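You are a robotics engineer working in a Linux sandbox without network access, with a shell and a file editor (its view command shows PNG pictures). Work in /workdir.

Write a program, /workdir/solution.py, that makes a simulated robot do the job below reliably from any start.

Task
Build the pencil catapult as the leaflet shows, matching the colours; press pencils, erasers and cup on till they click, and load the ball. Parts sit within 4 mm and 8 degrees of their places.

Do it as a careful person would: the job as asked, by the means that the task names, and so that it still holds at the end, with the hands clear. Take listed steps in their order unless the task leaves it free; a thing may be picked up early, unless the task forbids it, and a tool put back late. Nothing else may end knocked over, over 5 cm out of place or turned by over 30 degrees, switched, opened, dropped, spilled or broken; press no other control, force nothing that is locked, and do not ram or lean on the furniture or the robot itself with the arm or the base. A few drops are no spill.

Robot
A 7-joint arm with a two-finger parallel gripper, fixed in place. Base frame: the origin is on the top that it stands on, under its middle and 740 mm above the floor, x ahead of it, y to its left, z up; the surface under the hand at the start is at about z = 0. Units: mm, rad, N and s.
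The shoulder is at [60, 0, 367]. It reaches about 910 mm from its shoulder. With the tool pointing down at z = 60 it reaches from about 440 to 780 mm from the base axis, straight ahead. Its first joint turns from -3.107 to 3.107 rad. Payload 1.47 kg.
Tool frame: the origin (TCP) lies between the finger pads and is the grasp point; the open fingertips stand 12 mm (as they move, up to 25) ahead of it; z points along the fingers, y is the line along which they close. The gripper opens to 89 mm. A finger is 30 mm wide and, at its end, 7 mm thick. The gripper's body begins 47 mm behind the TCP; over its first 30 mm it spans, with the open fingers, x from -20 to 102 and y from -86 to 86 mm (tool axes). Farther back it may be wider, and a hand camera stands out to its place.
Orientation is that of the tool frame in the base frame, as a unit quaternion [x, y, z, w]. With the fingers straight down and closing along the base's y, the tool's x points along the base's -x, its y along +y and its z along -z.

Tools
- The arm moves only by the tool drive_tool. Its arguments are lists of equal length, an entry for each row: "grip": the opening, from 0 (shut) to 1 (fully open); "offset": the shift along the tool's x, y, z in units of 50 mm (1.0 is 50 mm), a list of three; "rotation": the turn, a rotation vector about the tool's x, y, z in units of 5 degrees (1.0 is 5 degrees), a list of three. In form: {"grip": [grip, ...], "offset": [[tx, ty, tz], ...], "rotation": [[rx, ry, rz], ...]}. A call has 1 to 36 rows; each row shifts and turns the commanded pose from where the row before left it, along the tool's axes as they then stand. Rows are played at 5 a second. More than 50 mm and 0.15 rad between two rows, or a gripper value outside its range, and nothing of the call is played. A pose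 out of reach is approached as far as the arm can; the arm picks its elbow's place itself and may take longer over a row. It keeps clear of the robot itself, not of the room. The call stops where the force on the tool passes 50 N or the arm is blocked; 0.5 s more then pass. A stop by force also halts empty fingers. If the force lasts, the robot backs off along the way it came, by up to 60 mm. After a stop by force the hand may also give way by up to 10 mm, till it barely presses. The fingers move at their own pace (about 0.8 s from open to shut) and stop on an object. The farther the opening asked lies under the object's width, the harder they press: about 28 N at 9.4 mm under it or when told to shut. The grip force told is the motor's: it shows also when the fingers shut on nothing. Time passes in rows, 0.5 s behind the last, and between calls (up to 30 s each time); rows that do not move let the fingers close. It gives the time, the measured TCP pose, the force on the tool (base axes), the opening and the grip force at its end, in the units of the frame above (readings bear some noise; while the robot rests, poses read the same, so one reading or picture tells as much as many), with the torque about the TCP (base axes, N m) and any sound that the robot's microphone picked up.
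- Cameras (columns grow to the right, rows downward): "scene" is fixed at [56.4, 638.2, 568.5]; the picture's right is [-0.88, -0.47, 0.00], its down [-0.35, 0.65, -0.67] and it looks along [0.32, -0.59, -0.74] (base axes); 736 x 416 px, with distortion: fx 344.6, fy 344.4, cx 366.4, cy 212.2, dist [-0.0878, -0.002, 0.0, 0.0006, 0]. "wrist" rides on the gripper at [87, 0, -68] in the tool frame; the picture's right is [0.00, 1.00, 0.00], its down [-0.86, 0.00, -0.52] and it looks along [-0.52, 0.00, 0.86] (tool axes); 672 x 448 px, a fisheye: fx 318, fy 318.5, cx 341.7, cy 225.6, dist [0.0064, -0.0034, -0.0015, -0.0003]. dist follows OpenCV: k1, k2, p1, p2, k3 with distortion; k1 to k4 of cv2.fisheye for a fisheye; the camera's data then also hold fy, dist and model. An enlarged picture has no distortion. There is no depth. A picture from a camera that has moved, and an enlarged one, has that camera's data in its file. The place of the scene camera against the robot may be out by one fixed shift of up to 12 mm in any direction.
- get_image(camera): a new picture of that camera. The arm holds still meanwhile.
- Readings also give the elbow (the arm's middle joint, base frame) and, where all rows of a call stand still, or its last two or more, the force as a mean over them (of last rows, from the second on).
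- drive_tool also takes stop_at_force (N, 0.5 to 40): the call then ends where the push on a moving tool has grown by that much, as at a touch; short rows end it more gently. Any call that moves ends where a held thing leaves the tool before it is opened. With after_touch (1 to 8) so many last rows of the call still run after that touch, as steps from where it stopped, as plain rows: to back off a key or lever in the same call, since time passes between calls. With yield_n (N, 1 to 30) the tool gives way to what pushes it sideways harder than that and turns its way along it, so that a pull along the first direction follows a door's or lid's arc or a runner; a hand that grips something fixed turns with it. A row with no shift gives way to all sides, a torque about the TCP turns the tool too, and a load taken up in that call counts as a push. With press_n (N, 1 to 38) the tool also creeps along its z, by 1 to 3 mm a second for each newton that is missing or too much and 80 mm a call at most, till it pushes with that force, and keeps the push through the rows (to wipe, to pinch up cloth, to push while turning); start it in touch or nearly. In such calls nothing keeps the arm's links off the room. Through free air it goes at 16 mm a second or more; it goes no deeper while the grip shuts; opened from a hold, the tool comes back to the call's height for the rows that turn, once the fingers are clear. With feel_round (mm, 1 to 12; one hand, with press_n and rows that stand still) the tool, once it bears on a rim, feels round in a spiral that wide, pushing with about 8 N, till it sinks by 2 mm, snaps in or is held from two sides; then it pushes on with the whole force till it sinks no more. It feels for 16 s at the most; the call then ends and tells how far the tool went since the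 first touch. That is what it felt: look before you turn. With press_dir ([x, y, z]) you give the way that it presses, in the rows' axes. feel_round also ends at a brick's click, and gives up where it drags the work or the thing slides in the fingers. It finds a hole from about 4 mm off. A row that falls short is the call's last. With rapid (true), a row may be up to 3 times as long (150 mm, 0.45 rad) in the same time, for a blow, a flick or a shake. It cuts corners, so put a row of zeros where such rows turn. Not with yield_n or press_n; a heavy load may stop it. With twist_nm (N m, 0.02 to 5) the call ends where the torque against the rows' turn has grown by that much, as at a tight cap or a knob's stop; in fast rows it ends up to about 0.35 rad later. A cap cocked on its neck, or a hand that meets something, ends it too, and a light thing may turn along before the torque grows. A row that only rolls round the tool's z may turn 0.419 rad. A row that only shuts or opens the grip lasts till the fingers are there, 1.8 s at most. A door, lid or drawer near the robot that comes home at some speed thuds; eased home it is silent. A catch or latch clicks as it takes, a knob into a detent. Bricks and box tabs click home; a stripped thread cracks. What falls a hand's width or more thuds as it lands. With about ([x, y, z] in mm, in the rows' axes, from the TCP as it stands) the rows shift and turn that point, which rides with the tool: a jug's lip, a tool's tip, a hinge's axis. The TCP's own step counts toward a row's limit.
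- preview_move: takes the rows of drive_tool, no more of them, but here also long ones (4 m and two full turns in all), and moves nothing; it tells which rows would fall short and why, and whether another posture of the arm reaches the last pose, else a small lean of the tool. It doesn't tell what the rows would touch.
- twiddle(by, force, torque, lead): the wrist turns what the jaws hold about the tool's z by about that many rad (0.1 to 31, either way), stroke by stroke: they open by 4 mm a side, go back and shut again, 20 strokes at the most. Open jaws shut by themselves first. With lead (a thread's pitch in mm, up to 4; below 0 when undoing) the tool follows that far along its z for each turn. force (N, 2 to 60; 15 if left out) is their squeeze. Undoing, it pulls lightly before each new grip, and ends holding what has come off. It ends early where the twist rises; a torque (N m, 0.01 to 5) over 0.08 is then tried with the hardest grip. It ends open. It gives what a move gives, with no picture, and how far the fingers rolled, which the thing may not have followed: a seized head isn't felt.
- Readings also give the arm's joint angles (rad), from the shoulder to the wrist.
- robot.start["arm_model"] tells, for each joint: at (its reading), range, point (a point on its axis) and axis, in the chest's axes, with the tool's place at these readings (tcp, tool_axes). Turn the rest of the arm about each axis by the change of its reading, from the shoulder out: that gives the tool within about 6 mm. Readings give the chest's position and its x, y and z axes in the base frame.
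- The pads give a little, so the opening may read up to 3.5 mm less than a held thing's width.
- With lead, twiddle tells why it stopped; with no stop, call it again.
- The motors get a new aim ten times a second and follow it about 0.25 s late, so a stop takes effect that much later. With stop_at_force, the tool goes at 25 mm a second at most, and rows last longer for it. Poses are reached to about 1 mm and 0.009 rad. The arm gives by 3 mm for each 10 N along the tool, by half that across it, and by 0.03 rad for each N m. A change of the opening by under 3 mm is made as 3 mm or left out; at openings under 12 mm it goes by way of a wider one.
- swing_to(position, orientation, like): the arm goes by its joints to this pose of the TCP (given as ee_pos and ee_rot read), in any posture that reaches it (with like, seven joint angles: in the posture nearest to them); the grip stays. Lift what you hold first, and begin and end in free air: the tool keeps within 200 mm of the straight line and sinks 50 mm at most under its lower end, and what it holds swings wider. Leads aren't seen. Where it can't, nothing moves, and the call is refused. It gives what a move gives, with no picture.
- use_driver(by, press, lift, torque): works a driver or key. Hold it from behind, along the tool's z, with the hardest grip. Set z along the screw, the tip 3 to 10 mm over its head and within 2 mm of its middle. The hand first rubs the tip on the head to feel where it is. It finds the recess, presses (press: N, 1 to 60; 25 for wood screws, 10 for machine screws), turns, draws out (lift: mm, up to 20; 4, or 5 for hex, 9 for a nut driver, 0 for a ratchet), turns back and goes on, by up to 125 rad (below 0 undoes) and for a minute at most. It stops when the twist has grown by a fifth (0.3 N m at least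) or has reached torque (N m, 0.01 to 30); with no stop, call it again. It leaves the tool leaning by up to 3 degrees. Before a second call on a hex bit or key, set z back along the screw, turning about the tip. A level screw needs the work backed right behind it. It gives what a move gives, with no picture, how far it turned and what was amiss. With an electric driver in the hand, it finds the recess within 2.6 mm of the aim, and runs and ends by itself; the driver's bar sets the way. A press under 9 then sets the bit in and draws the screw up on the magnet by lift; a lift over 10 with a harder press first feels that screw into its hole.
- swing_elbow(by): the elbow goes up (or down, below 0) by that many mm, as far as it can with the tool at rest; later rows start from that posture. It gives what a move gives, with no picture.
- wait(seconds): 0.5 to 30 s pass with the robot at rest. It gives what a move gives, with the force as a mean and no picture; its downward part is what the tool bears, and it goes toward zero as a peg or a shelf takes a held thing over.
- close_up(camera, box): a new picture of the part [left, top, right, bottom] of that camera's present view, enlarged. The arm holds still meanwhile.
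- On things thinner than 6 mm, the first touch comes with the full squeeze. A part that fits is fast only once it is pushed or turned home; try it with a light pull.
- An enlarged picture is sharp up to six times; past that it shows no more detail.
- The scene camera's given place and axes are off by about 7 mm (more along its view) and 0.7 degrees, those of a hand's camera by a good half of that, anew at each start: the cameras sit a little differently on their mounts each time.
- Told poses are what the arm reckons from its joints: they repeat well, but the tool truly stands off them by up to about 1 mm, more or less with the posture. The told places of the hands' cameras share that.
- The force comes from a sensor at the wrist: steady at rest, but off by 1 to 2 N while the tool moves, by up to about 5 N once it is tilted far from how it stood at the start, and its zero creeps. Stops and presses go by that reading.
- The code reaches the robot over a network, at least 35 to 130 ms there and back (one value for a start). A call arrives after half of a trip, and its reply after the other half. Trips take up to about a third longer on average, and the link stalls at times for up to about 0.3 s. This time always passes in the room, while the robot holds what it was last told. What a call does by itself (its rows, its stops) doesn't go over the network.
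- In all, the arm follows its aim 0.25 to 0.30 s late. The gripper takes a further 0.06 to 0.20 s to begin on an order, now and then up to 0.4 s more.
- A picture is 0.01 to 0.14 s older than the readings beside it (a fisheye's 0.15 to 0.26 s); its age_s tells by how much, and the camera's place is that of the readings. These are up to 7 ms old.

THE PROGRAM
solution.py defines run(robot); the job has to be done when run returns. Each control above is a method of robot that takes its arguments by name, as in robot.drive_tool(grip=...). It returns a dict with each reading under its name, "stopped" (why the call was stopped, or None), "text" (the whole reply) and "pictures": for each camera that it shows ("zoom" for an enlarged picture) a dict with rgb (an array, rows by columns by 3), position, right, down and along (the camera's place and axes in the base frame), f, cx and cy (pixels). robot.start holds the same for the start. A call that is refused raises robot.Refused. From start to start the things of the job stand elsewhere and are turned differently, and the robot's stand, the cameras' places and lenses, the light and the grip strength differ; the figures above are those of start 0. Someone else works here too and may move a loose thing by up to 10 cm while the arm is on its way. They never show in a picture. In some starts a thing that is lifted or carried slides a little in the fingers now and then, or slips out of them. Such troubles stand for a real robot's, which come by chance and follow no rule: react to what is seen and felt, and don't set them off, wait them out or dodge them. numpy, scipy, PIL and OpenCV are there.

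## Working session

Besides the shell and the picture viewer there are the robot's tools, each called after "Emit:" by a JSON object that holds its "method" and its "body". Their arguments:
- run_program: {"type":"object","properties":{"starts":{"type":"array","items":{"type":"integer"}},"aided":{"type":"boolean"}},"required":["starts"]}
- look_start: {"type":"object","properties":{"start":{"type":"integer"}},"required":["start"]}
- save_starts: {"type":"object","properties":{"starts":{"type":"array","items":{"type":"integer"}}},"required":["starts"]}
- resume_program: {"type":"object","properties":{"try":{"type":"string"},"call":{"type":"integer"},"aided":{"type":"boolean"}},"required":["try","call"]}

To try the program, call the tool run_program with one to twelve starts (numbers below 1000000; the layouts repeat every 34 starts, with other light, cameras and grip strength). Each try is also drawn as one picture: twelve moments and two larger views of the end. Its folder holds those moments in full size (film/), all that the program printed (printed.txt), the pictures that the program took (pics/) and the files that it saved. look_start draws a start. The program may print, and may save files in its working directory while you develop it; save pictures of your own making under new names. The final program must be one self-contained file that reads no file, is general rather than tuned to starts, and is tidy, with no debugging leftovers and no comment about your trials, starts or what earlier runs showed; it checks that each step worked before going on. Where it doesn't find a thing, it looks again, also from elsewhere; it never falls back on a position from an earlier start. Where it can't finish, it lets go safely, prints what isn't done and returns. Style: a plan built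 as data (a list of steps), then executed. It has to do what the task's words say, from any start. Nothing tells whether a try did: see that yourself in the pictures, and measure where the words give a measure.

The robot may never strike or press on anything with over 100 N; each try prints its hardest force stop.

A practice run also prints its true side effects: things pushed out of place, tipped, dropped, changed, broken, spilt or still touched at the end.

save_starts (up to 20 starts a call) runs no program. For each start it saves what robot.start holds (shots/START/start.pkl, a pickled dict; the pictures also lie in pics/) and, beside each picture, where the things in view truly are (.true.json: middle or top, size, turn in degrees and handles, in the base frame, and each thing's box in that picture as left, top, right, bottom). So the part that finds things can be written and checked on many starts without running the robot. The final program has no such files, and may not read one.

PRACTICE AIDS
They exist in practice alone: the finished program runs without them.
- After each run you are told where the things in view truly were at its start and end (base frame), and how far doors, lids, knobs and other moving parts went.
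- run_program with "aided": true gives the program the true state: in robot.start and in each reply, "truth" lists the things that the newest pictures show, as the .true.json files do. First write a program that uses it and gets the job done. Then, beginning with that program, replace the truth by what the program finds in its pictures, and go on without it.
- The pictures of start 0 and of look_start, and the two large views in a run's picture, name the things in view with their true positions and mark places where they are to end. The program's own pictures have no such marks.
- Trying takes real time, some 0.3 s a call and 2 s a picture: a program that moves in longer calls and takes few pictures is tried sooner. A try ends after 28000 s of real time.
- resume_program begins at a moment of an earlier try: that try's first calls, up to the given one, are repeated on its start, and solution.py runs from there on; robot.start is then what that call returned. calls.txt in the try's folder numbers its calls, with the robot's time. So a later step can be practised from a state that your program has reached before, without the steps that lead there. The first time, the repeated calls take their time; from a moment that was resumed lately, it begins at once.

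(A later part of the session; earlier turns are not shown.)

View /workdir/tmp/m.png

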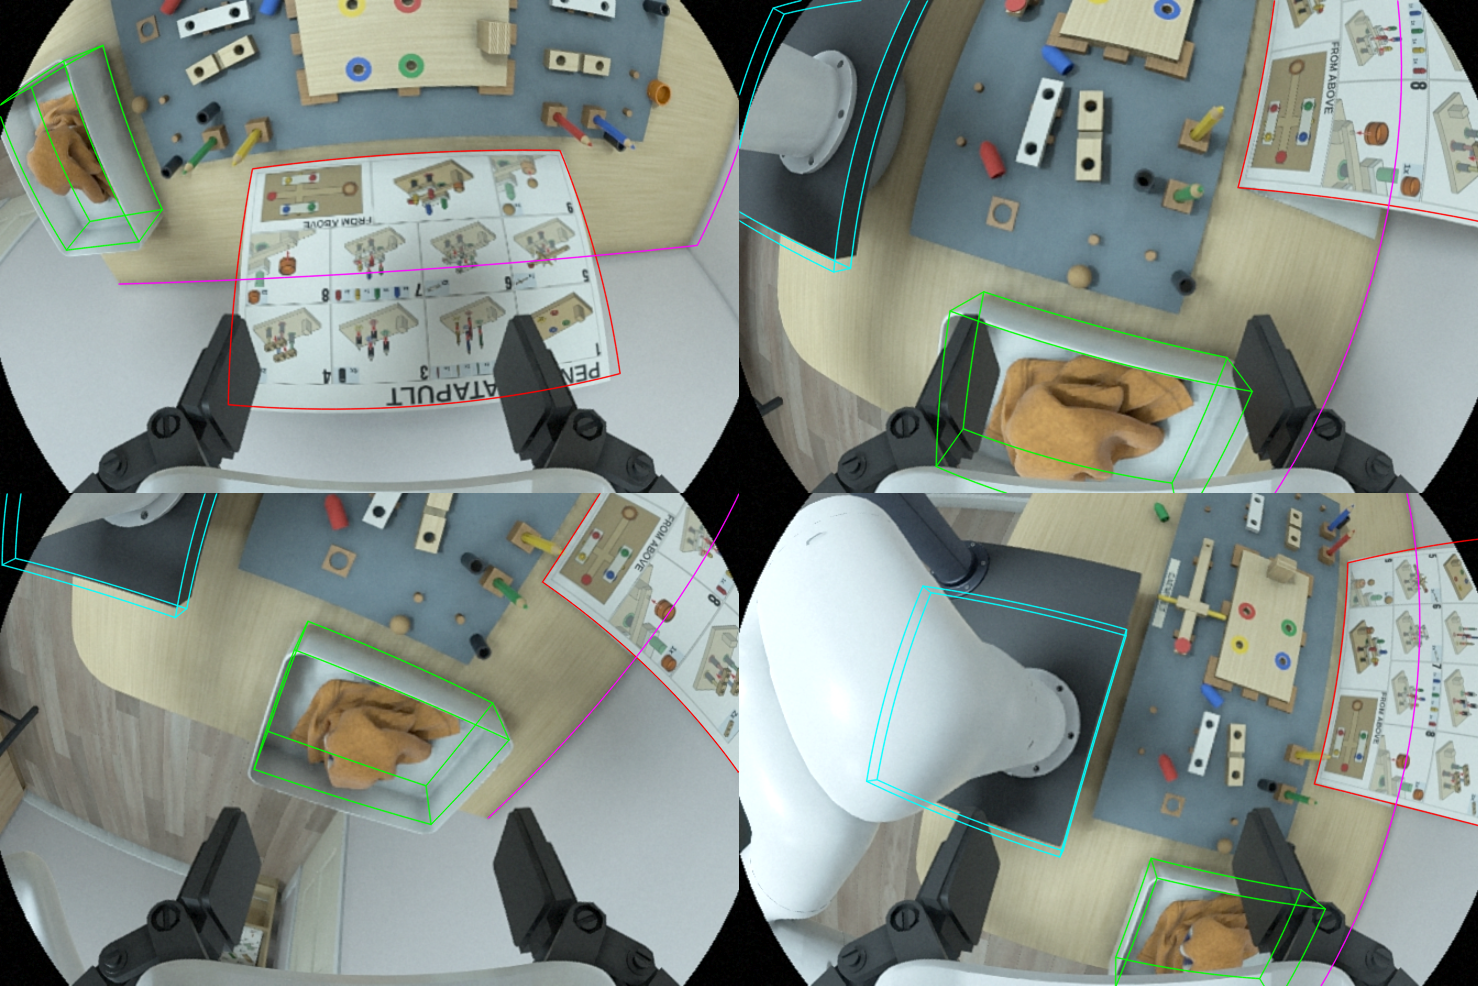

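```bash
cd /workdir
mkdir -p src dev; cat > src/10_geometry.py <<'EOF'
"""Builds the pencil catapult of the leaflet.

The program finds the kit by its four coloured sockets, calibrates the hand camera on them and
maps the loose parts. It then works through PLAN: each part is measured, gripped, measured again
in the hand, fitted, and checked. Lengths are mm. Poses are 4 x 4 matrices in the kit's frame:
origin on the table under the middle of the base, x toward the leaflet, y toward the arm's post.
"""
import itertools
from dataclasses import dataclass, field

import cv2
import numpy as np
from scipy.optimize import least_squares
from scipy.spatial.transform import Rotation

EX, EY, UP = np.eye(3)


class Trouble(Exception):
    """An attempt did not work out."""


# ---------------------------------------------------------------------------------- geometry

def frame(place=(0, 0, 0), axes=np.eye(3)):
    pose = np.eye(4)
    pose[:3, :3], pose[:3, 3] = axes, place
    return pose


def turn(axis, degrees):
    return Rotation.from_rotvec(unit(axis) * np.radians(degrees)).as_matrix()


def unit(v):
    v = np.asarray(v, float)
    return v / np.maximum(np.linalg.norm(v, axis=-1, keepdims=True), 1e-9)


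def norm(v):
    return np.linalg.norm(v, axis=-1)


def apply(pose, points):
    return np.asarray(points, float) @ pose[:3, :3].T + pose[:3, 3]


def inverse(pose):
    return frame(-pose[:3, :3].T @ pose[:3, 3], pose[:3, :3].T)


def shifted(pose, by):
    return frame(pose[:3, 3] + by, pose[:3, :3])


def nudge(six):
    """The pose of a shift (mm) and a rotation vector (rad)."""
    return frame(six[:3], Rotation.from_rotvec(six[3:]).as_matrix())


def rotvec(axes):
    return Rotation.from_matrix(axes).as_rotvec()


def angle(a, b):
    return np.degrees(np.arccos(np.clip(unit(a) @ unit(b), -1, 1)))


def swing_onto(a, b):
    """The least rotation that takes direction a to direction b."""
    normal = np.cross(a, b)
    if norm(normal) < 1e-6:
        normal = np.cross(a, EX if abs(a[0]) < 0.9 else EY)
    return turn(normal, angle(a, b))


def pointing_down(yaw, tilt=0):
    """Tool axes with the camera toward yaw; a tilt above 0 leans the hand away from the camera."""
    return turn(UP, yaw) @ np.diag([1., -1, -1]) @ turn(EY, tilt)


def circle(radius, z, count=32, x=0, y=0):
    a = np.linspace(0, 2 * np.pi, count, endpoint=False)
    return np.c_[x + radius * np.cos(a), y + radius * np.sin(a), np.full(count, float(z))]


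@dataclass
class Solid:
    """A box whose upright edges may be rounded, up to a cylinder."""
    pose: np.ndarray
    half: np.ndarray
    rounding: float = 0
    colour: str = ''

    def moved(self, pose):
        return Solid(pose @ self.pose, self.half, self.rounding, self.colour)

    def grown(self, by):
        return Solid(self.pose, self.half + by, self.rounding and self.rounding + by, self.colour)

    def skin(self, spacing):
        """Points on the surface."""
        ticks = [np.linspace(-h, h, int(np.ceil(2 * h / spacing)) + 1) for h in self.half]
        grid = np.stack(np.meshgrid(*ticks), -1).reshape(-1, 3)
        grid = grid[(abs(grid) >= self.half - 1e-6).any(1)]
        if self.rounding:
            core = np.clip(grid[:, :2], self.rounding - self.half[:2], self.half[:2] - self.rounding)
            rest = grid[:, :2] - core
            grid[:, :2] = core + unit(rest) * abs(rest).max(1, keepdims=True)
        return apply(self.pose, grid)


def box(x, y, z, colour='', rounding=0):
    span = np.sort([x, y, z], 1).astype(float)
    return Solid(frame(span.mean(1)), (span[:, 1] - span[:, 0]) / 2, rounding, colour)


def rod(x, y, radius, z, colour=''):
    return box((x - radius, x + radius), (y - radius, y + radius), z, colour, radius)


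class Obstacles:
    """A set of solids that answers distance and line-of-sight questions."""

    def __init__(self, solids):
        self.solids = list(solids)
        back = np.array([inverse(s.pose) for s in self.solids])
        self.axes, self.origin = back[:, :3, :3], back[:, :3, 3]
        self.half = np.array([s.half for s in self.solids])
        self.rounding = np.array([s.rounding for s in self.solids], float)

    def local(self, points, some=slice(None)):
        return points @ self.axes[some].transpose(0, 2, 1) + self.origin[some, None]

    def distances(self, points, some=slice(None)):
        """Signed distances, solids by points."""
        over = abs(self.local(points, some)) - self.half[some, None]
        rounding = self.rounding[some, None]
        x, y, z = over[..., 0] + rounding, over[..., 1] + rounding, over[..., 2]
        side = np.hypot(np.maximum(x, 0), np.maximum(y, 0)) + np.minimum(np.maximum(x, y), 0) - rounding
        return np.hypot(np.maximum(side, 0), np.maximum(z, 0)) + np.minimum(np.maximum(side, z), 0)

    def clearance(self, points, radii=0., enough=15.):
        """The least gap between the solids and a cluster of balls, up to enough."""
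        middle = points.mean(0)
        extent = (norm(points - middle) + radii).max()
        near = np.flatnonzero(self.distances(middle[None])[:, 0] < extent + enough)
        return min(enough, (self.distances(points, near) - radii).min()) if len(near) else enough

    def hides(self, eye, points, short=1.5):
        """Which points are out of the eye's sight."""
        start = self.local(eye[None])
        way = self.local(points + unit(eye - points) * short) - start
        way[abs(way) < 1e-9] = 1e-9
        a, b = (-self.half[:, None] - start) / way, (self.half[:, None] - start) / way
        enter, leave = np.minimum(a, b).max(2), np.maximum(a, b).min(2)
        return ((enter < leave) & (enter < 1) & (leave > 0)).any(0)


EOF
cat > src/20_kit.py <<'EOF'
# ------------------------------------------------------------------ the kit and its surroundings

TRAY_TOP, BASE_TOP = 11, 28
SOCKETS = {'blue': (36, -53), 'green': (36, 3), 'yellow': (-36, -53), 'red': (-36, 3)}
RING_RADIUS = 13.85
HOLDERS = {'blue': (95, 240), 'green': (95, -240), 'yellow': (95, -180), 'red': (95, 180)}
PEGS = [(x, s * y) for x, y in ((85, 300), (30, 300), (-130, 180), (-130, 240)) for s in (1, -1)]
FLOORS = [box((-900, 360), (-600, 630), (-40, 0)),
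          box((-168, 129), (-347, 347), (0, TRAY_TOP)),
          box((-60, 60), (-110, 110), (TRAY_TOP, BASE_TOP), 'wood')]
FIXTURES = (
    [box((-15, 15), (66, 90), (BASE_TOP, 73), 'wood'),
     box((-79, -51), (-313, -285), (TRAY_TOP, 14), 'brown')]
    + [box((x - 13, x + 13), (y - 13, y + 13), (TRAY_TOP, 31), 'brown') for x, y in HOLDERS.values()]
    + [rod(x, y, 5, (TRAY_TOP, 23), 'brown') for x, y in PEGS]
    + [box((-67, -33), (s * y - 4, s * y + 4), (TRAY_TOP, 19), 'brown') for y in (191, 219) for s in (1, -1)]
    + [box((-134, -100), (y - 5, y + 5), (TRAY_TOP, 21), 'brown') for y in (-64, 64)]
    + [box((-71, 71), y, (TRAY_TOP, 21), 'brown') for y in ((-121, -78), (-12, 12), (78, 121))])
LEAFLET = box((0, 3), (-212, 212), (0, 300), 'any').moved(frame((154, 0, 0), turn(EY, 28)))
BIN = box((-74, 207), (-580, -384), (0, 90), rounding=15)
ROOM = [LEAFLET, BIN, box((175, 340), (-200, 200), (0, 20)),
        box((360, 500), (-900, 900), (0, 1500)), box((-900, 500), (630, 800), (0, 1500))]
STAND = [box((-200, 141), (-132, 217), (74, 100), 'any'), rod(20, 0, 125, (0, 74), 'any'),
         rod(60, 0, 64, (100, 125), 'any'), rod(60, 0, 50, (125, 250), 'any'),
         rod(60, 0, 70, (250, 430), 'any'), rod(-90, 150, 45, (100, 900), 'any')]


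def floor_height(x, y):
    return max(s.pose[2, 3] + s.half[2] for s in FLOORS
               if s is FLOORS[0] or (abs([x, y] - s.pose[:2, 3]) <= s.half[:2]).all())


EOF
cat > src/30_hand.py <<'EOF'
# ------------------------------------------------------------------------- the hand and the arm

FULL_OPENING, PAD_HALF_WIDTH, PAD_HEEL = 89, 15.5, -15
HAND_BODY = [box((-22, 22), (-52, 52), (-75, -46), rounding=10), box((-32, 32), (-52, 52), (-125, -75), rounding=15),
             box((-38, 38), (-47, 47), (-158, -125), rounding=25), box((-39, 39), (-54, 39), (-190, -158), rounding=35),
             box((-59, -30), (-17, 17), (-123, -84)),
             box((-16, 16), (-15, 15), (-28, 1)).moved(frame((87, 0, -68), turn(EY, -31))),
             box((-80, -16), (-7, 7), (-28, -15)).moved(frame((87, 0, -68), turn(EY, -31)))]


def fingertip(opening):
    """How far the fingertips stand ahead of the TCP."""
    return np.sqrt(55 ** 2 - (opening / 2 - 9) ** 2) - 30


def fingers(opening):
    """Pads, finger bones, knuckles and links."""
    y, tip, wide = opening / 2, fingertip(opening), (-PAD_HALF_WIDTH, PAD_HALF_WIDTH)
    link = np.interp(opening, (0, 16, 89), (53, 60, 86))
    pieces = [(wide, (y, y + 7), (tip - 40, tip)), ((-10, 10), (y + 7, y + 13.5), (tip - 40, tip - 11)),
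              ((-15, 15), (y, y + 20), (tip - 56, tip - 40)), ((-15, 15), (y, y + 34), (-50, tip - 56)),
              ((-9, 9), (y + 20, link), (-75, tip - 62))]
    return [box(x, np.multiply(side, across), z) for x, across, z in pieces for side in (1, -1)]


class Hand:
    """Surface points of the hand, in clusters, with the margin that each has to keep."""
    BODY = [(solid.skin(10), 3.) for solid in HAND_BODY]
    known = {}

    @classmethod
    def clusters(cls, opening):
        opening = int(round(opening))
        if opening not in cls.known:
            solids = fingers(opening)
            cls.known[opening] = [(np.vstack([s.skin(4) for s in solids[:4]]), 0.),
                                  (np.vstack([s.skin(7) for s in solids[4:]]), 2.),
                                  (np.vstack([p for p, _ in cls.BODY[:5]]), 3.),
                                  (np.vstack([p for p, _ in cls.BODY[5:]]), 4.)]
        return cls.known[opening]

    @classmethod
    def clearance(cls, obstacles, pose, opening):
        least = np.inf
        for points, margin in cls.clusters(opening):
            least = min(least, obstacles.clearance(apply(pose, points), margin))
            if least < 0:
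                break
        return least


class Kinematics:
    """Forward and inverse kinematics in the robot's base frame, for many postures at once."""
    LINK_RADII = np.array([52, 55, 50, 48, 48, 48, 50, 46, 46, 44, 42.])

    def __init__(self, start):
        model, chest = start['arm_model'], np.array(start['chest position'])
        self.at, self.range = np.array(model['at']), np.array(model['range'])
        self.axis, self.point = unit(model['axis']), np.array(model['point']) + chest
        axes = Rotation.from_matrix(np.transpose(model['tool_axes'])).as_matrix()
        self.tool = frame(model['tcp'] + chest, axes)
        self.skew = np.array([np.cross(np.eye(3), a) for a in self.axis])

    def forward(self, joints):
        """The tool's poses, and the joints' axes and points."""
        joints = np.atleast_2d(joints)
        axes, shift = np.tile(np.eye(3), (len(joints), 1, 1)), np.zeros((len(joints), 3))
        hinges, points = [], []
        for k, by in enumerate((joints - self.at).T[:, :, None, None]):
            hinges.append(axes @ self.axis[k])
            points.append(axes @ self.point[k] + shift)
            axes = axes @ (np.eye(3) + np.sin(by) * self.skew[k] + (1 - np.cos(by)) * self.skew[k] @ self.skew[k])
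            shift = points[-1] - axes @ self.point[k]
        poses = np.tile(np.eye(4), (len(joints), 1, 1))
        poses[:, :3, :3], poses[:, :3, 3] = axes @ self.tool[:3, :3], axes @ self.tool[:3, 3] + shift
        return poses, np.stack(hinges, 1), np.stack(points, 1)

    def solve(self, goals, seeds, elbow_pull=0.3, rounds=30):
        """Postures near the seeds that reach the goals, and which of them do so within range."""
        joints = np.array(seeds, float)
        for k in range(rounds + 1):
            poses, hinges, points = self.forward(joints)
            error = np.c_[(goals[:, :3, 3] - poses[:, :3, 3]) / 300,
                          rotvec(goals[:, :3, :3] @ poses[:, :3, :3].transpose(0, 2, 1))]
            if k == rounds:
                break
            slope = np.concatenate([np.cross(hinges, poses[:, None, :3, 3] - points) / 300, hinges], 2)
            wish = np.zeros_like(joints)
            if k < rounds - 5:
                wish[:, 2] = -elbow_pull * joints[:, 2]
            gram = slope.transpose(0, 2, 1) @ slope + 5e-4 * np.eye(6)
            rest = error[..., None] - slope.transpose(0, 2, 1) @ wish[..., None]
            step = wish + (slope @ np.linalg.solve(gram, rest))[..., 0]
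            joints += step / np.maximum(1, abs(step).max(1, keepdims=True) / 0.5)
        if elbow_pull:
            joints[:, ::2] = (joints[:, ::2] + np.pi) % (2 * np.pi) - np.pi
        inside = ((joints > self.range[:, 0] + 0.1) & (joints < self.range[:, 1] - 0.1)).all(1)
        return joints, inside & (norm(error) < 0.003) & (self.stretch(points) < 643)

    @staticmethod
    def stretch(points):
        return norm(points[:, 5] - points[:, 1])

    def postures(self, goals):
        """For each goal, the elbow-up postures that reach it, one for each way of holding the wrist."""
        goals = np.array(goals)
        wrists = ((0, 0.9), (1.6, 1.2), (-1.6, 1.2), (0, -0.8))
        behind = goals[:, :3, 3] - 200 * goals[:, :3, 2] - self.point[0]
        seeds = np.array([[np.arctan2(y, x), 0.3, 0, 2, roll, pitch, 0]
                          for x, y, _ in behind for roll, pitch in wrists])
        goals = np.repeat(goals, len(wrists), 0)
        rest = self.forward(seeds)[0][:, :3, :3].transpose(0, 2, 1) @ goals[:, :3, :3]
        seeds[:, 6] = np.arctan2(rest[:, 1, 0] - rest[:, 0, 1], rest[:, 0, 0] + rest[:, 1, 1])
        joints, good = self.solve(goals, seeds)
        good &= (abs(joints[:, 2]) < 0.8) & (joints[:, 3] > 0.5)
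        return [list(q[ok]) for q, ok in zip(joints.reshape(-1, len(wrists), 7), good.reshape(-1, len(wrists)))]

    def links(self, joints):
        """The middles of balls (LINK_RADII) that cover the arm from the elbow to the flange."""
        (pose,), (hinge,), (point,) = self.forward(joints)
        wrist, tcp, ahead = point[5], pose[:3, 3], pose[:3, 2]
        forearm = [wrist - hinge[4] * back for back in (240, 170, 110, 50)]
        return np.array([point[3], wrist - hinge[4] * 320] + forearm
                        + [wrist, wrist + hinge[5] * 35, wrist - hinge[5] * 35, tcp - ahead * 255, tcp - ahead * 205])

    def strain(self, joints):
        """A cost that grows toward the joints' ends, a stretched arm and a straight wrist."""
        room = np.minimum(joints - self.range[:, 0], self.range[:, 1] - joints)
        stretch = self.stretch(self.forward(joints)[2])[0]
        return (np.maximum(0, 0.5 - room).sum() * 4 + max(0, stretch - 610) / 15
                + max(0, 0.25 - abs(joints[5])) * 3 + 0.2 * abs(joints[4]))


EOF
cat > /tmp/t.py <<'EOF'
import pickle,time
for f in ('10_geometry','20_kit','30_hand'): exec(open(f'/workdir/src/{f}.py').read())
st,out=pickle.load(open('/workdir/runs/008_start5/cal.pkl','rb'))
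k=Kinematics(st)
Q=np.array([[0.688, -0.456, 0.065, 2.838, 0.042, 0.759, -2.424],[1.033, -0.452, -0.281, 2.988, -1.241, 0.499, 1.852],[1.984, -1.412, -1.649, 2.546, -1.58, 1.454, -1.693]])
print(k.forward(Q)[0][:,:3,3].round(1),out[0][1],out[6][1],out[17][1])
print(pointing_down(180).round(2))
G=[frame([330,250,100],pointing_down(y,t)) for y in range(0,360,15) for t in (0,30,60,90,-90)]
t=time.time(); S=k.postures(G); print(time.time()-t,[len(s) for s in S])
for s in S[:5]: print(np.round(s,2))
ob=Obstacles(FLOORS+FIXTURES+ROOM)
t=time.time(); print([round(Hand.clearance(ob,frame([0,0,z],pointing_down(10)),30),1) for z in range(40,100,5)],time.time()-t,[len(p) for p,_ in Hand.clusters(30)])
EOF
python3 /tmp/t.py
```

```text
[[269.7 194.6 211.3]
 [296.5 195.5 189.3]
 [384.  131.1 101. ]] [269.7 194.4 211.1] [296.8 195.3 189.2] [383.2 131.3 100.5]
[[-1.  0.  0.]
 [ 0.  1.  0.]
 [ 0.  0. -1.]]
0.05250358581542969 [4, 4, 2, 0, 2, 4, 4, 1, 3, 2, 4, 4, 0, 3, 2, 4, 2, 0, 0, 0, 4, 3, 0, 3, 2, 4, 4, 1, 3, 2, 4, 4, 2, 0, 3, 4, 4, 3, 0, 3, 4, 4, 4, 0, 3, 4, 4, 4, 3, 3, 4, 4, 4, 3, 3, 4, 4, 3, 3, 2, 4, 4, 3, 2, 3, 4, 3, 0, 2, 3, 4, 0, 0, 0, 3, 0, 0, 0, 0, 1, 4, 0, 0, 0, 3, 4, 3, 3, 2, 3, 4, 4, 3, 3, 3, 4, 4, 4, 3, 2, 4, 4, 4, 3, 3, 4, 4, 4, 3, 3, 4, 4, 4, 0, 3, 4, 3, 1, 0, 3]
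[[ 0.75  0.19 -0.    2.62  0.    0.33  0.75]
 [ 0.75  0.19 -0.01  2.62  0.    0.33  0.74]
 [ 0.74  0.19  0.01  2.62 -0.    0.33  0.75]
 [ 0.75  0.19 -0.    2.62  0.    0.33  0.75]]
[[ 0.81  0.18 -0.01  2.64 -1.75  0.37  2.49]
 [ 1.26  0.43  0.01  2.63  1.4  -0.51 -0.16]
 [ 0.8   0.18 -0.    2.64 -1.75  0.37  2.49]
 [ 1.26  0.43  0.    2.63  1.4  -0.51 -0.16]]
[[ 1.39  0.89  0.06  2.58  1.29 -1.17  0.34]
 [ 1.47  0.89  0.01  2.58  1.3  -1.11  0.36]]
[]
[[0.41 1.29 0.   1.21 0.5  2.16 0.3 ]
 [0.41 1.29 0.   1.21 0.5  2.16 0.3 ]]
[np.float64(-8.3), np.float64(-7.7), np.float64(-2.7), np.float64(2.3), np.float64(7.3), np.float64(12.3), 15.0, 15.0, 15.0, 15.0, 15.0, 15.0] 0.004922628402709961 [736, 640, 1238, 134]
```

```bash
cd /workdir; cat > src/40_arm.py <<'EOF'
class Arm:
    """Drives the robot in the kit's frame, and holds the calibration."""

    def __init__(self, robot):
        self.robot, self.model = robot, Kinematics(robot.start)
        self.kit = np.eye(4)
        self.camera_error = np.eye(4)
        self.mount = inverse(self.model.tool) @ camera_pose(robot.start['pictures']['wrist'])
        self.gains = np.ones(3)
        self.grip = robot.start['opening']
        self.load = None
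        self.clicks = 0
        self.read(robot.start)
        self.aim = self.told

    def read(self, reply):
        self.reply = reply
        self.told = frame(reply['ee_pos'], Rotation.from_quat(reply['ee_rot']).as_matrix())
        self.joints, self.opening = np.array(reply['joint angles']), reply['opening']
        self.force = np.array(reply['contact_force']) @ self.kit[:3, :3]
        self.clicks += any('click' in line for line in reply['text'].lower().splitlines())
        return reply['stopped']

    @property
    def pose(self):
        return inverse(self.kit) @ self.told

    def rows(self, goal, step):
        """Rows from the commanded pose straight to a goal in the base frame."""
        way, spin = goal[:3, 3] - self.aim[:3, 3], rotvec(self.aim[:3, :3].T @ goal[:3, :3])
        count = int(min(32, max(1, np.ceil(norm(way) / step), np.ceil(norm(spin) / 0.12))))
        axes = [self.aim[:3, :3] @ Rotation.from_rotvec(spin * k / count).as_matrix() for k in range(count)]
        return dict(offset=[(way @ a / count / 50).tolist() for a in axes],
                    rotation=[(np.degrees(spin) / count / 5).tolist()] * count,
                    grip=[self.grip / FULL_OPENING] * count)

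    def drive(self, rows, rest=0, **guards):
        for name, still in (('offset', [0, 0, 0]), ('rotation', [0, 0, 0]), ('grip', self.grip / FULL_OPENING)):
            rows[name] = rows.get(name, []) + [still] * rest
        return self.read(self.robot.drive_tool(**rows, **guards))

    def line(self, goal, step=40, rest=0, **guards):
        """Moves straight to a pose; gives the reason if the move was stopped."""
        goal = self.kit @ goal
        stopped = self.drive(self.rows(goal, step), rest, **guards)
        self.aim = self.told if stopped or norm(goal[:3, 3] - self.told[:3, 3]) > 12 else goal
        return stopped

    def reaches(self, goal):
        return 'fall short' not in self.robot.preview_move(**self.rows(self.kit @ goal, 40))['text']

    def swing(self, joints, goal=None):
        goal = self.model.forward(joints)[0][0] if goal is None else self.kit @ goal
        try:
            reply = self.robot.swing_to(position=goal[:3, 3].tolist(), like=joints.tolist(),
                                        orientation=Rotation.from_matrix(goal[:3, :3]).as_quat().tolist())
        except self.robot.Refused as refusal:
            raise Trouble(f'the arm cannot swing there: {refusal}') from None
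        stopped = self.read(reply)
        self.aim = self.told if stopped or norm(goal[:3, 3] - self.told[:3, 3]) > 3 else goal
        return stopped

    def set_grip(self, opening):
        self.grip = float(np.clip(opening, 0, FULL_OPENING))
        self.drive({}, rest=1)

    def pause(self, seconds=0.5):
        self.read(self.robot.wait(seconds=seconds))

    def picture(self):
        return View(self.robot.get_image(camera='wrist')['pictures']['wrist'], self)

    def close_up(self, points):
        """An enlarged picture around some points."""
        wide = View(self.robot.start['pictures']['wrist'], self, self.told @ self.mount)
        pixels = wide.project(points)
        size = np.array(wide.rgb.shape[1::-1])
        half = np.clip(np.ptp(pixels, axis=0).max() / 2 + 14, 56, 190)
        middle = np.clip((pixels.min(0) + pixels.max(0)) / 2, half, size - half)
        reply = self.robot.close_up(camera='wrist', box=[int(v) for v in (*(middle - half), *(middle + half))])
        return View(reply['pictures']['zoom'], self)


class Space:
    """Judges postures and finds ways through the free space among given solids."""

    def __init__(self, arm, solids):
        self.arm, self.model = arm, arm.model
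        self.to_kit = inverse(arm.kit)
        stand = [s.moved(self.to_kit) for s in STAND]
        self.solids = Obstacles(list(solids) + stand)
        self.for_elbow = Obstacles(list(solids) + stand[:2] + stand[5:])

    def hand_gap(self, pose, opening):
        return Hand.clearance(self.solids, pose, opening)

    def arm_gap(self, joints):
        balls, radii = apply(self.to_kit, self.model.links(joints)), self.model.LINK_RADII
        return min(self.for_elbow.clearance(balls[:4], radii[:4], 40), self.solids.clearance(balls[4:], radii[4:], 40))

    def postures(self, poses):
        """For each pose, the distinct postures that reach it with the arm clear."""
        found = []
        for options in self.model.postures([self.arm.kit @ p for p in poses]):
            distinct = [q for k, q in enumerate(options) if all(abs(q - r).max() > 0.3 for r in options[:k])]
            found.append([q for q in distinct if self.arm_gap(q) > 4])
        return found

    def follow(self, pose, joints):
        """The posture that a straight move from a near posture ends in, or None."""
        (found,), (good,) = self.model.solve((self.arm.kit @ pose)[None], [joints], 0, 14)
        return found if good and abs(found - joints).max() < 1.3 else None

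    def is_free(self, start, end):
        """Whether the swing between two postures keeps its distance, more so in its middle."""
        arm = self.arm
        shares = np.linspace(0, 1, 4 + int(abs(end - start).max() / 0.07))[1:-1]
        path = start + shares[:, None] * (end - start)
        poses = self.to_kit @ self.model.forward(np.vstack([start, path, end]))[0]
        places = poses[:, :3, 3]
        straight = places[0] + shares[:, None] * (places[-1] - places[0])
        if norm(places[1:-1] - straight).max() > 170 or places[:, 2].min() < places[[0, -1], 2].min() - 40:
            return False
        for joints, pose in zip(path, poses[1:-1]):
            need = min(14, 2 + 0.3 * norm(places[[0, -1]] - pose[:3, 3]).min())
            if self.arm_gap(joints) < need or self.hand_gap(pose, arm.opening) < need:
                return False
            if arm.load is not None and self.solids.clearance(apply(pose, arm.load)) < need:
                return False
        return True

    def raised(self, joints, by):
        pose = self.to_kit @ self.model.forward(joints)[0][0]
        inward = unit((self.to_kit[:3, 3] - pose[:3, 3]) * [1, 1, 0])
        for shift in (by * UP, by * (UP + 0.5 * inward)):
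            found = self.follow(shifted(pose, shift), joints)
            if found is not None and self.is_free(joints, found):
                return found
        return None

    def route(self, goal):
        """Postures to swing through to a goal posture: direct, else over the top, else by the middle."""
        start = self.arm.joints
        if self.is_free(start, goal):
            return [goal]
        ups, downs = ([q] + [r for r in (self.raised(q, by) for by in (60, 120, 190)) if r is not None]
                      for q in (start, goal))
        pairs = sorted(itertools.product(range(len(ups)), range(len(downs))), key=sum)

        def through(i, middle, j):
            return [ups[i]] * (i > 0) + middle + [downs[j]] * (j > 0) + [goal]

        for i, j in pairs[1:]:
            if self.is_free(ups[i], downs[j]):
                return through(i, [], j)
        for bend in ((0, 2.1, 1.0), (-0.3, 2.3, 0.6)):
            middle = (start + goal) / 2
            middle[[1, 3, 5]], middle[2] = bend, 0
            i = next((i for i, q in enumerate(ups) if self.is_free(q, middle)), None)
            j = next((j for j, q in enumerate(downs) if self.is_free(middle, q)), None)
            if i is not None and j is not None:
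                return through(i, [middle], j)
        return None

    def travel(self, pose, joints):
        route = self.route(joints)
        if route is None:
            raise Trouble('no free way to the next pose')
        for stop in route:
            stopped = self.arm.swing(stop, pose if stop is joints else None)
            if stopped:
                raise Trouble(f'the swing was stopped: {stopped}')

    def look_at(self, points, distance, dislike):
        """Brings the camera to where it sees the points, at the least of dislike(tool axes, line of sight)."""
        arm, points = self.arm, np.atleast_2d(points)
        options = []
        for yaw, tilt in itertools.product(range(0, 360, 20), (-25, -12, 0, 15, 30, 45, 60)):
            axes = pointing_down(yaw, tilt)
            sight = axes @ arm.mount[:3, :3] @ unit([0, -0.1, 1])
            eye = points.mean(0) - sight * distance
            unseen = self.solids.hides(eye, points).mean()
            options.append((frame(eye - axes @ arm.mount[:3, 3], axes), dislike(axes, sight) + 8 * unseen))
        ranked = [(cost + self.model.strain(q) + 0.4 * abs(q - arm.joints).max(), pose, q)
                  for (pose, cost), postures in zip(options, self.postures([p for p, _ in options])) for q in postures]
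        ranked.sort(key=lambda option: option[0])
        for _, pose, joints in itertools.islice((r for r in ranked if self.hand_gap(r[1], arm.opening) > 12), 8):
            try:
                self.travel(pose, joints)
            except Trouble:
                continue
            arm.pause()
            return
        raise Trouble('no place to look from')


EOF
cat > src/35_view.py <<'EOF'
# --------------------------------------------------------------------------------------- pictures

def camera_pose(picture):
    axes = np.column_stack([picture[k] for k in ('right', 'down', 'along')])
    return frame(picture['position'], Rotation.from_matrix(axes).as_matrix())


class View:
    """A picture with its camera, placed in the kit's frame by the arm's present calibration."""

    def __init__(self, picture, arm, told=None, on_hand=True):
        self.arm, self.on_hand = arm, on_hand
        self.rgb = cv2.GaussianBlur(picture['rgb'].astype(np.float32), (0, 0), 0.7)
        self.told = camera_pose(picture) if told is None else told
        self.tool, self.opening = arm.told, arm.opening
        self.focal = np.array([picture['f'], picture.get('fy', picture['f'])])
        self.centre = np.array([picture['cx'], picture['cy']])
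        self.fisheye = picture.get('model') == 'fisheye'
        self.dist = np.array(picture.get('dist', np.zeros(5)), float)

    @property
    def pose(self):
        pose = inverse(self.arm.kit) @ self.told
        return pose @ self.arm.camera_error if self.on_hand else pose

    @property
    def eye(self):
        return self.pose[:3, 3]

    def project(self, points):
        return self.project_local(apply(inverse(self.pose), points))

    def project_local(self, local):
        flat, depth, k = local[..., :2], local[..., 2:], self.dist
        if self.fisheye:
            radius = norm(flat)[..., None] + 1e-9
            a = np.arctan2(radius, depth)
            return flat / radius * a * np.polyval([*k[3::-1], 1], a * a) * self.focal + self.centre
        flat = flat / np.maximum(depth, 1)
        square = np.minimum((flat ** 2).sum(-1, keepdims=True), 3)
        return flat * (1 + k[0] * square + k[1] * square ** 2) * self.focal + self.centre

    def rays(self, pixels):
        pixels = np.array(pixels, float).reshape(-1, 1, 2)
        matrix = np.array([[self.focal[0], 0, self.centre[0]], [0, self.focal[1], self.centre[1]], [0, 0, 1]])
        undistort = cv2.fisheye.undistortPoints if self.fisheye else cv2.undistortPoints
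        flat = undistort(pixels, matrix, self.dist).reshape(-1, 2)
        return unit(np.c_[flat, np.ones(len(flat))]) @ self.pose[:3, :3].T

    def on_level(self, pixels, z):
        rays = self.rays(pixels)
        return self.eye + rays * ((z - self.eye[2]) / np.minimum(rays[:, 2:], -0.05))

    def contains(self, pixels, border=3):
        size = np.array(self.rgb.shape[1::-1])
        inside = ((pixels > border) & (pixels < size - 1 - border)).all(-1)
        return inside & (norm((pixels - self.centre) / self.focal) < 1.03) if self.fisheye else inside

    def mm_per_pixel(self, point):
        return norm(point - self.eye) / self.focal[0]

    def hand(self):
        """The solids of the hand that can come into the picture."""
        tool = inverse(self.arm.kit) @ self.tool
        return [s.moved(tool) for s in fingers(self.opening) + HAND_BODY[:1]]


def sample(image, pixels):
    pixels = np.asarray(pixels, np.float32)
    return cv2.remap(image, pixels[..., 0], pixels[..., 1], cv2.INTER_LINEAR, borderMode=cv2.BORDER_REPLICATE)


def blobs(mask):
    """The middles and areas of a mask's connected pieces."""
    _, _, stats, middles = cv2.connectedComponentsWithStats(mask.astype(np.uint8), connectivity=4)
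    return middles[1:], stats[1:, cv2.CC_STAT_AREA]


def spot_sockets(view):
    """The kit's pose in the view's frame from the pattern of its coloured rings, or None."""
    hue, saturation, _ = cv2.split(cv2.cvtColor(view.rgb / 255, cv2.COLOR_RGB2HSV))
    ranges = {'blue': (222, 22, 0.5), 'green': (145, 35, 0.3), 'yellow': (55, 22, 0.5), 'red': (0, 22, 0.35)}
    spots = []
    for colour in SOCKETS:
        middle, spread, least = ranges[colour]
        middles, areas = blobs((abs((hue - middle + 180) % 360 - 180) < spread) & (saturation > least))
        if not (areas > 8).any():
            return None
        places = view.on_level(middles[areas > 8], BASE_TOP)
        sizes = areas[areas > 8] * view.mm_per_pixel(places) ** 2 / abs(unit(places - view.eye)[:, 2])
        spots.append(places[(sizes > 150) & (sizes < 1100)] @ [1, 1j, 0])
    pattern = np.array(list(SOCKETS.values())) @ [1, 1j]
    best, least = None, 4
    for first, second in itertools.product(spots[0], spots[3]):
        spin = (second - first) / (pattern[3] - pattern[0])
        if abs(abs(spin) - 1) < 0.08 and len(spots[1]) and len(spots[2]):
            origin = first - spin * pattern[0]
            miss = max(abs(spots[k] - origin - spin * pattern[k]).min() for k in (1, 2))
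            if miss < least:
                best, least = frame((origin.real, origin.imag, 0), turn(UP, np.angle(spin, deg=True))), miss
    return best


def ring_middle(view, middle):
    """The pixel of a ring's middle, from its outer edge; None if the edge is not seen as a circle."""
    middle, spokes = np.array(middle, float), circle(1, 0, 48)
    design = np.c_[spokes[:, :2], np.ones(len(spokes))]
    for span in (4.5, 2.5, 1.6):
        radii = RING_RADIUS + np.linspace(-span, span, 19)
        colours = sample(view.rgb, view.project(middle + spokes[:, None] * radii[:, None]))
        colours = colours / (colours.sum(2, keepdims=True) + 1) if span > 4 else colours
        slope = norm(np.diff(colours, axis=1))
        weight = np.maximum(slope - 0.6 * slope.max(1, keepdims=True), 0) + 1e-9
        edges = weight @ (radii[1:] + radii[:-1]) / 2 / weight.sum(1)
        fit = least_squares(lambda x: design @ x - edges, [0, 0, RING_RADIUS], loss='cauchy', f_scale=0.25)
        middle[:2] += fit.x[:2]
    good = np.percentile(abs(fit.fun), 70) < 0.4 and abs(fit.x[2] - RING_RADIUS) < 0.7
    return view.project(middle) if good else None


def calibrate(arm, views):
    """Fits the kit's pose and the hand camera's mounting error to the rings; gives the misfit in mm."""
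    rings = np.array([(*place, BASE_TOP) for place in SOCKETS.values()], float)
    seen = []
    for view in views:
        offset = spot_sockets(view)
        for ring in rings if offset is not None else ():
            pixel = ring_middle(view, apply(offset, ring))
            if pixel is not None:
                seen.append((view, ring, pixel, view.mm_per_pixel(ring)))
    if len(seen) < 3:
        raise Trouble('the sockets are not in sight')

    def poses(x):
        return arm.kit @ frame(x[:3], turn(UP, x[3])), nudge(np.r_[x[4:7], np.radians(x[7:])])

    def misses(x):
        kit, error = poses(x)
        found = [(v.project_local(apply(inverse(v.told @ error) @ kit, ring)) - pixel) * scale / 0.25
                 for v, ring, pixel, scale in seen]
        return np.r_[np.ravel(found), kit[2, 3] / 1.5, x[4:7] / 4, x[7:] / 0.4]

    fit = least_squares(misses, np.zeros(10), loss='soft_l1', f_scale=2)
    arm.kit, arm.camera_error = poses(fit.x)
    return np.sqrt(np.mean(fit.fun[:-7] ** 2)) * 0.25, len(seen)


EOF
cat > dev/common.py <<'EOF'

# ---- development only
import pickle, time, traceback
LOG = open('log.txt', 'w')
def log(*a):
    print(*a, file=LOG, flush=True)
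np.set_printoptions(precision=2, suppress=True, linewidth=200)
RECORD = []
_view_init = View.__init__
def _vi(self, picture, arm, told=None, on_hand=True):
    _view_init(self, picture, arm, told, on_hand)
    self.raw = picture
    if told is None:
        self.number = len(RECORD)
        RECORD.append(dict(picture=picture, tool=arm.told, opening=arm.opening, on_hand=on_hand, clock=arm.reply['clock']))
View.__init__ = _vi
_swing = Arm.swing
def _sw(self, joints, goal=None):
    try:
        s = _swing(self, joints, goal)
    except Trouble as e:
        log('   swing refused', joints, e); raise
    log(f"   swing t={self.reply['clock']} {self.pose[:3,3]} q={self.joints} dq={abs(self.joints-joints).max():.2f} err={norm(self.aim[:3,3]-self.told[:3,3]):.1f} op={self.opening} {s or ''}")
    return s
Arm.swing = _sw
_drive = Arm.drive
def _dr(self, rows, rest=0, **g):
    s = _drive(self, rows, rest, **g)
    extra = [l for l in self.reply['text'].splitlines() if l.split(':')[0] not in ('clock','ee_pos','ee_rot','contact_force','torque','opening','gripper_force','joint angles','elbow','chest position','chest axes',"joints allow a turn about the tool's z of")]
    log(f"   drive t={self.reply['clock']} n={len(rows['grip'])} {g or ''} {self.pose[:3,3]} F={self.force} op={self.opening} g={self.reply['gripper_force']} {extra or ''}")
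    return s
Arm.drive = _dr
EOF
cat > dev/survey.py <<'EOF'
def run(robot):
    arm = Arm(robot); t0=time.time()
    views = [View(robot.start['pictures']['wrist'], arm), View(robot.start['pictures']['scene'], arm, on_hand=False)]
    found = [spot_sockets(v) for v in views]
    log([None if f is None else f[:3,3] for f in found])
    if found[0] is None and found[1] is None:
        print('not found'); return
    arm.kit = found[0] if found[0] is not None else found[1]
    solids = FLOORS + FIXTURES + ROOM + [box((-270,180),(-390,440),(0,0.1))] + [rod(x,y,6,(11,116)) for x,y in HOLDERS.values()]
    views = []; used = []
    for k,(target, dist, steep) in enumerate((((0,-25,28),240,10),((0,-25,28),220,35),((-20,-250,11),300,5),((0,-300,11),300,25),((0,-25,28),220,35),((-20,280,11),330,5),((-60,280,11),300,25),((-80,30,11),300,15),((0,-25,28),200,25))):
        def dislike(axes, sight):
            cost = abs(angle(sight,-UP)-steep)/10
            if dist < 250: cost += sum(np.exp(-(angle(axes[:,0],a[:,0])/60)**2)*3 for a in used)
            elif views: cost += 2*np.exp(-(angle(sight,views[-1].pose[:3,2])/20)**2)
            return cost
        Space(arm, solids).look_at(np.array(target,float)+10*UP, dist, dislike)
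        if dist < 250: used.append(arm.pose[:3,:3])
        views.append(arm.picture())
        if k in (0,8): log(calibrate(arm, views), arm.kit[:3,3], np.degrees(rotvec(arm.kit[:3,:3])), arm.camera_error[:3,3], np.degrees(rotvec(arm.camera_error[:3,:3])), time.time()-t0)
    pickle.dump(dict(views=RECORD, kit=arm.kit, error=arm.camera_error, start=robot.start), open('rec.pkl','wb'))
EOF
cat > build.sh <<'EOF'
#!/bin/bash
cd /workdir; cat src/*.py > solution.py
if [ -n "$1" ]; then cat dev/common.py >> solution.py; for f in "$@"; do cat dev/$f.py >> solution.py; done; fi
python3 -m py_compile solution.py
EOF
chmod +x build.sh; ./build.sh survey; cat > /tmp/t.py <<'EOF'
import pickle,os
os.chdir('/tmp'); exec(open('/workdir/solution.py').read())
class R: pass
for i in range(20):
    r=R(); r.start=pickle.load(open(f'/workdir/shots/{i}/start.pkl','rb')); arm=Arm(r)
    f=[spot_sockets(View(r.start['pictures'][c],arm,on_hand=c=='wrist')) for c in ('wrist','scene')]
    print(i,[None if x is None else (x[:2,3].round(0).tolist(),round(np.degrees(rotvec(x[:3,:3]))[2])) for x in f],arm.mount[:3,3],np.degrees(rotvec(arm.mount[:3,:3])),r.start['pictures']['wrist']['f'])
EOF
python3 /tmp/t.py
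```

```text
0 [([334.0, 392.0], 0), ([350.0, 385.0], 0)] [ 87.    -0.46 -67.1 ] [-24.49 -24.32  87.58] 318.0
1 [([277.0, 391.0], 0), ([294.0, 372.0], -1)] [ 87.41   0.25 -66.89] [-24.38 -24.43  87.58] 318.0
2 [None, ([339.0, 283.0], 1)] [ 87.27   0.46 -67.13] [-24.41 -24.38  87.51] 318.0
3 [([335.0, 188.0], -1), ([339.0, 181.0], -1)] [ 86.73   0.69 -66.53] [-24.39 -24.39  87.54] 318.0
4 [([334.0, 239.0], 0), None] [ 85.83  -0.22 -66.76] [-24.39 -24.43  87.56] 318.0
5 [([338.0, 248.0], 0), ([323.0, 242.0], 0)] [ 85.93   0.44 -66.66] [-24.38 -24.37  87.57] 318.0
6 [None, None] [ 86.42   0.44 -67.07] [-24.45 -24.44  87.48] 318.0
7 [([329.0, 247.0], 0), ([336.0, 259.0], 0)] [ 86.34  -0.61 -66.75] [-24.48 -24.38  87.59] 318.0
8 [([281.0, 387.0], 0), ([287.0, 388.0], 0)] [ 86.41  -0.2  -66.78] [-24.41 -24.47  87.41] 318.0
9 [([322.0, 293.0], -1), ([324.0, 295.0], 0)] [ 86.29   0.72 -66.82] [-24.43 -24.39  87.58] 318.0
10 [([336.0, 347.0], 0), ([339.0, 328.0], 0)] [ 87.41   0.09 -66.81] [-24.51 -24.36  87.53] 318.0
11 [([327.0, 345.0], 0), ([335.0, 351.0], 0)] [ 86.37  -0.18 -66.84] [-24.4  -24.4   87.59] 318.0
12 [([281.0, 392.0], -1), None] [ 87.37  -0.42 -67.11] [-24.39 -24.45  87.53] 318.0
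13 [([332.0, 243.0], 0), ([339.0, 233.0], -1)] [ 87.    -0.39 -66.8 ] [-24.41 -24.38  87.54] 318.0
14 [None, ([334.0, 209.0], -2)] [ 87.16   0.38 -67.05] [-24.46 -24.47  87.63] 318.0
15 [([521.0, 50.0], -45), None] [ 87.07   0.53 -66.54] [-24.47 -24.42  87.52] 318.0
16 [None, None] [ 85.95   0.34 -66.97] [-24.37 -24.43  87.5 ] 318.0
17 [([336.0, 246.0], 1), None] [ 87.38  -0.17 -66.83] [-24.31 -24.48  87.57] 318.0
18 [([336.0, 246.0], 0), ([350.0, 229.0], -1)] [ 86.39  -0.42 -66.82] [-24.41 -24.39  87.6 ] 318.0
19 [None, None] [ 87.43  -0.33 -67.26] [-24.33 -24.41  87.55] 318.0
```

```bash
cd /workdir; python3 - <<'EOF'
s=open('src/40_arm.py').read()
s=s.replace("""        self.mount = inverse(self.model.tool) @ camera_pose(robot.start['pictures']['wrist'])
""","").replace("""        self.aim = self.told

    def read""","""        self.aim = self.told
        self.mount = inverse(self.told) @ camera_pose(robot.start['pictures']['wrist'])

    def read""")
s+='''def find_kit(arm):
    """Places the kit's frame roughly, from the start's pictures or else by looking round from high up."""
    pictures = arm.robot.start['pictures']

    def views():
        yield View(pictures['wrist'], arm)
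        yield View(pictures['scene'], arm, on_hand=False)
        x, y, z = arm.pose[:3, 3]
        arm.line(shifted(arm.pose, max(0, 370 - z) * UP))
        space, first = Space(arm, [box((-1500, 1500), (-1500, 1500), (-40, 280))]), np.degrees(np.arctan2(y, x))
        for bearing in sorted(range(-150, 151, 30), key=lambda b: abs(b - first / 2)):
            pose = frame(turn(UP, bearing) @ [430, 0, 380], pointing_down(bearing + 135, 15))
            for joints in space.postures([pose])[0][:1]:
                arm.swing(joints, pose)
                arm.pause()
                yield arm.picture()

    for view in views():
        kit = spot_sockets(view)
        if kit is not None:
            arm.kit = kit
            return
    raise Trouble('the kit is nowhere in sight')


'''
s=s.replace("space, first = Space(arm, [box((-1500, 1500), (-1500, 1500), (-40, 280))]), np","space, first = Space(arm, FLOORS[:1]), np")
open('src/40_arm.py','w').write(s)
s=open('dev/survey.py').read()
a=s.index("    views = [View"); b=s.index("    solids =")
s=s[:a]+"    find_kit(arm); log(arm.kit[:3,3])\n"+s[b:]
open('dev/survey.py','w').write(s)
EOF
./build.sh survey
```

```text
(no output)
```

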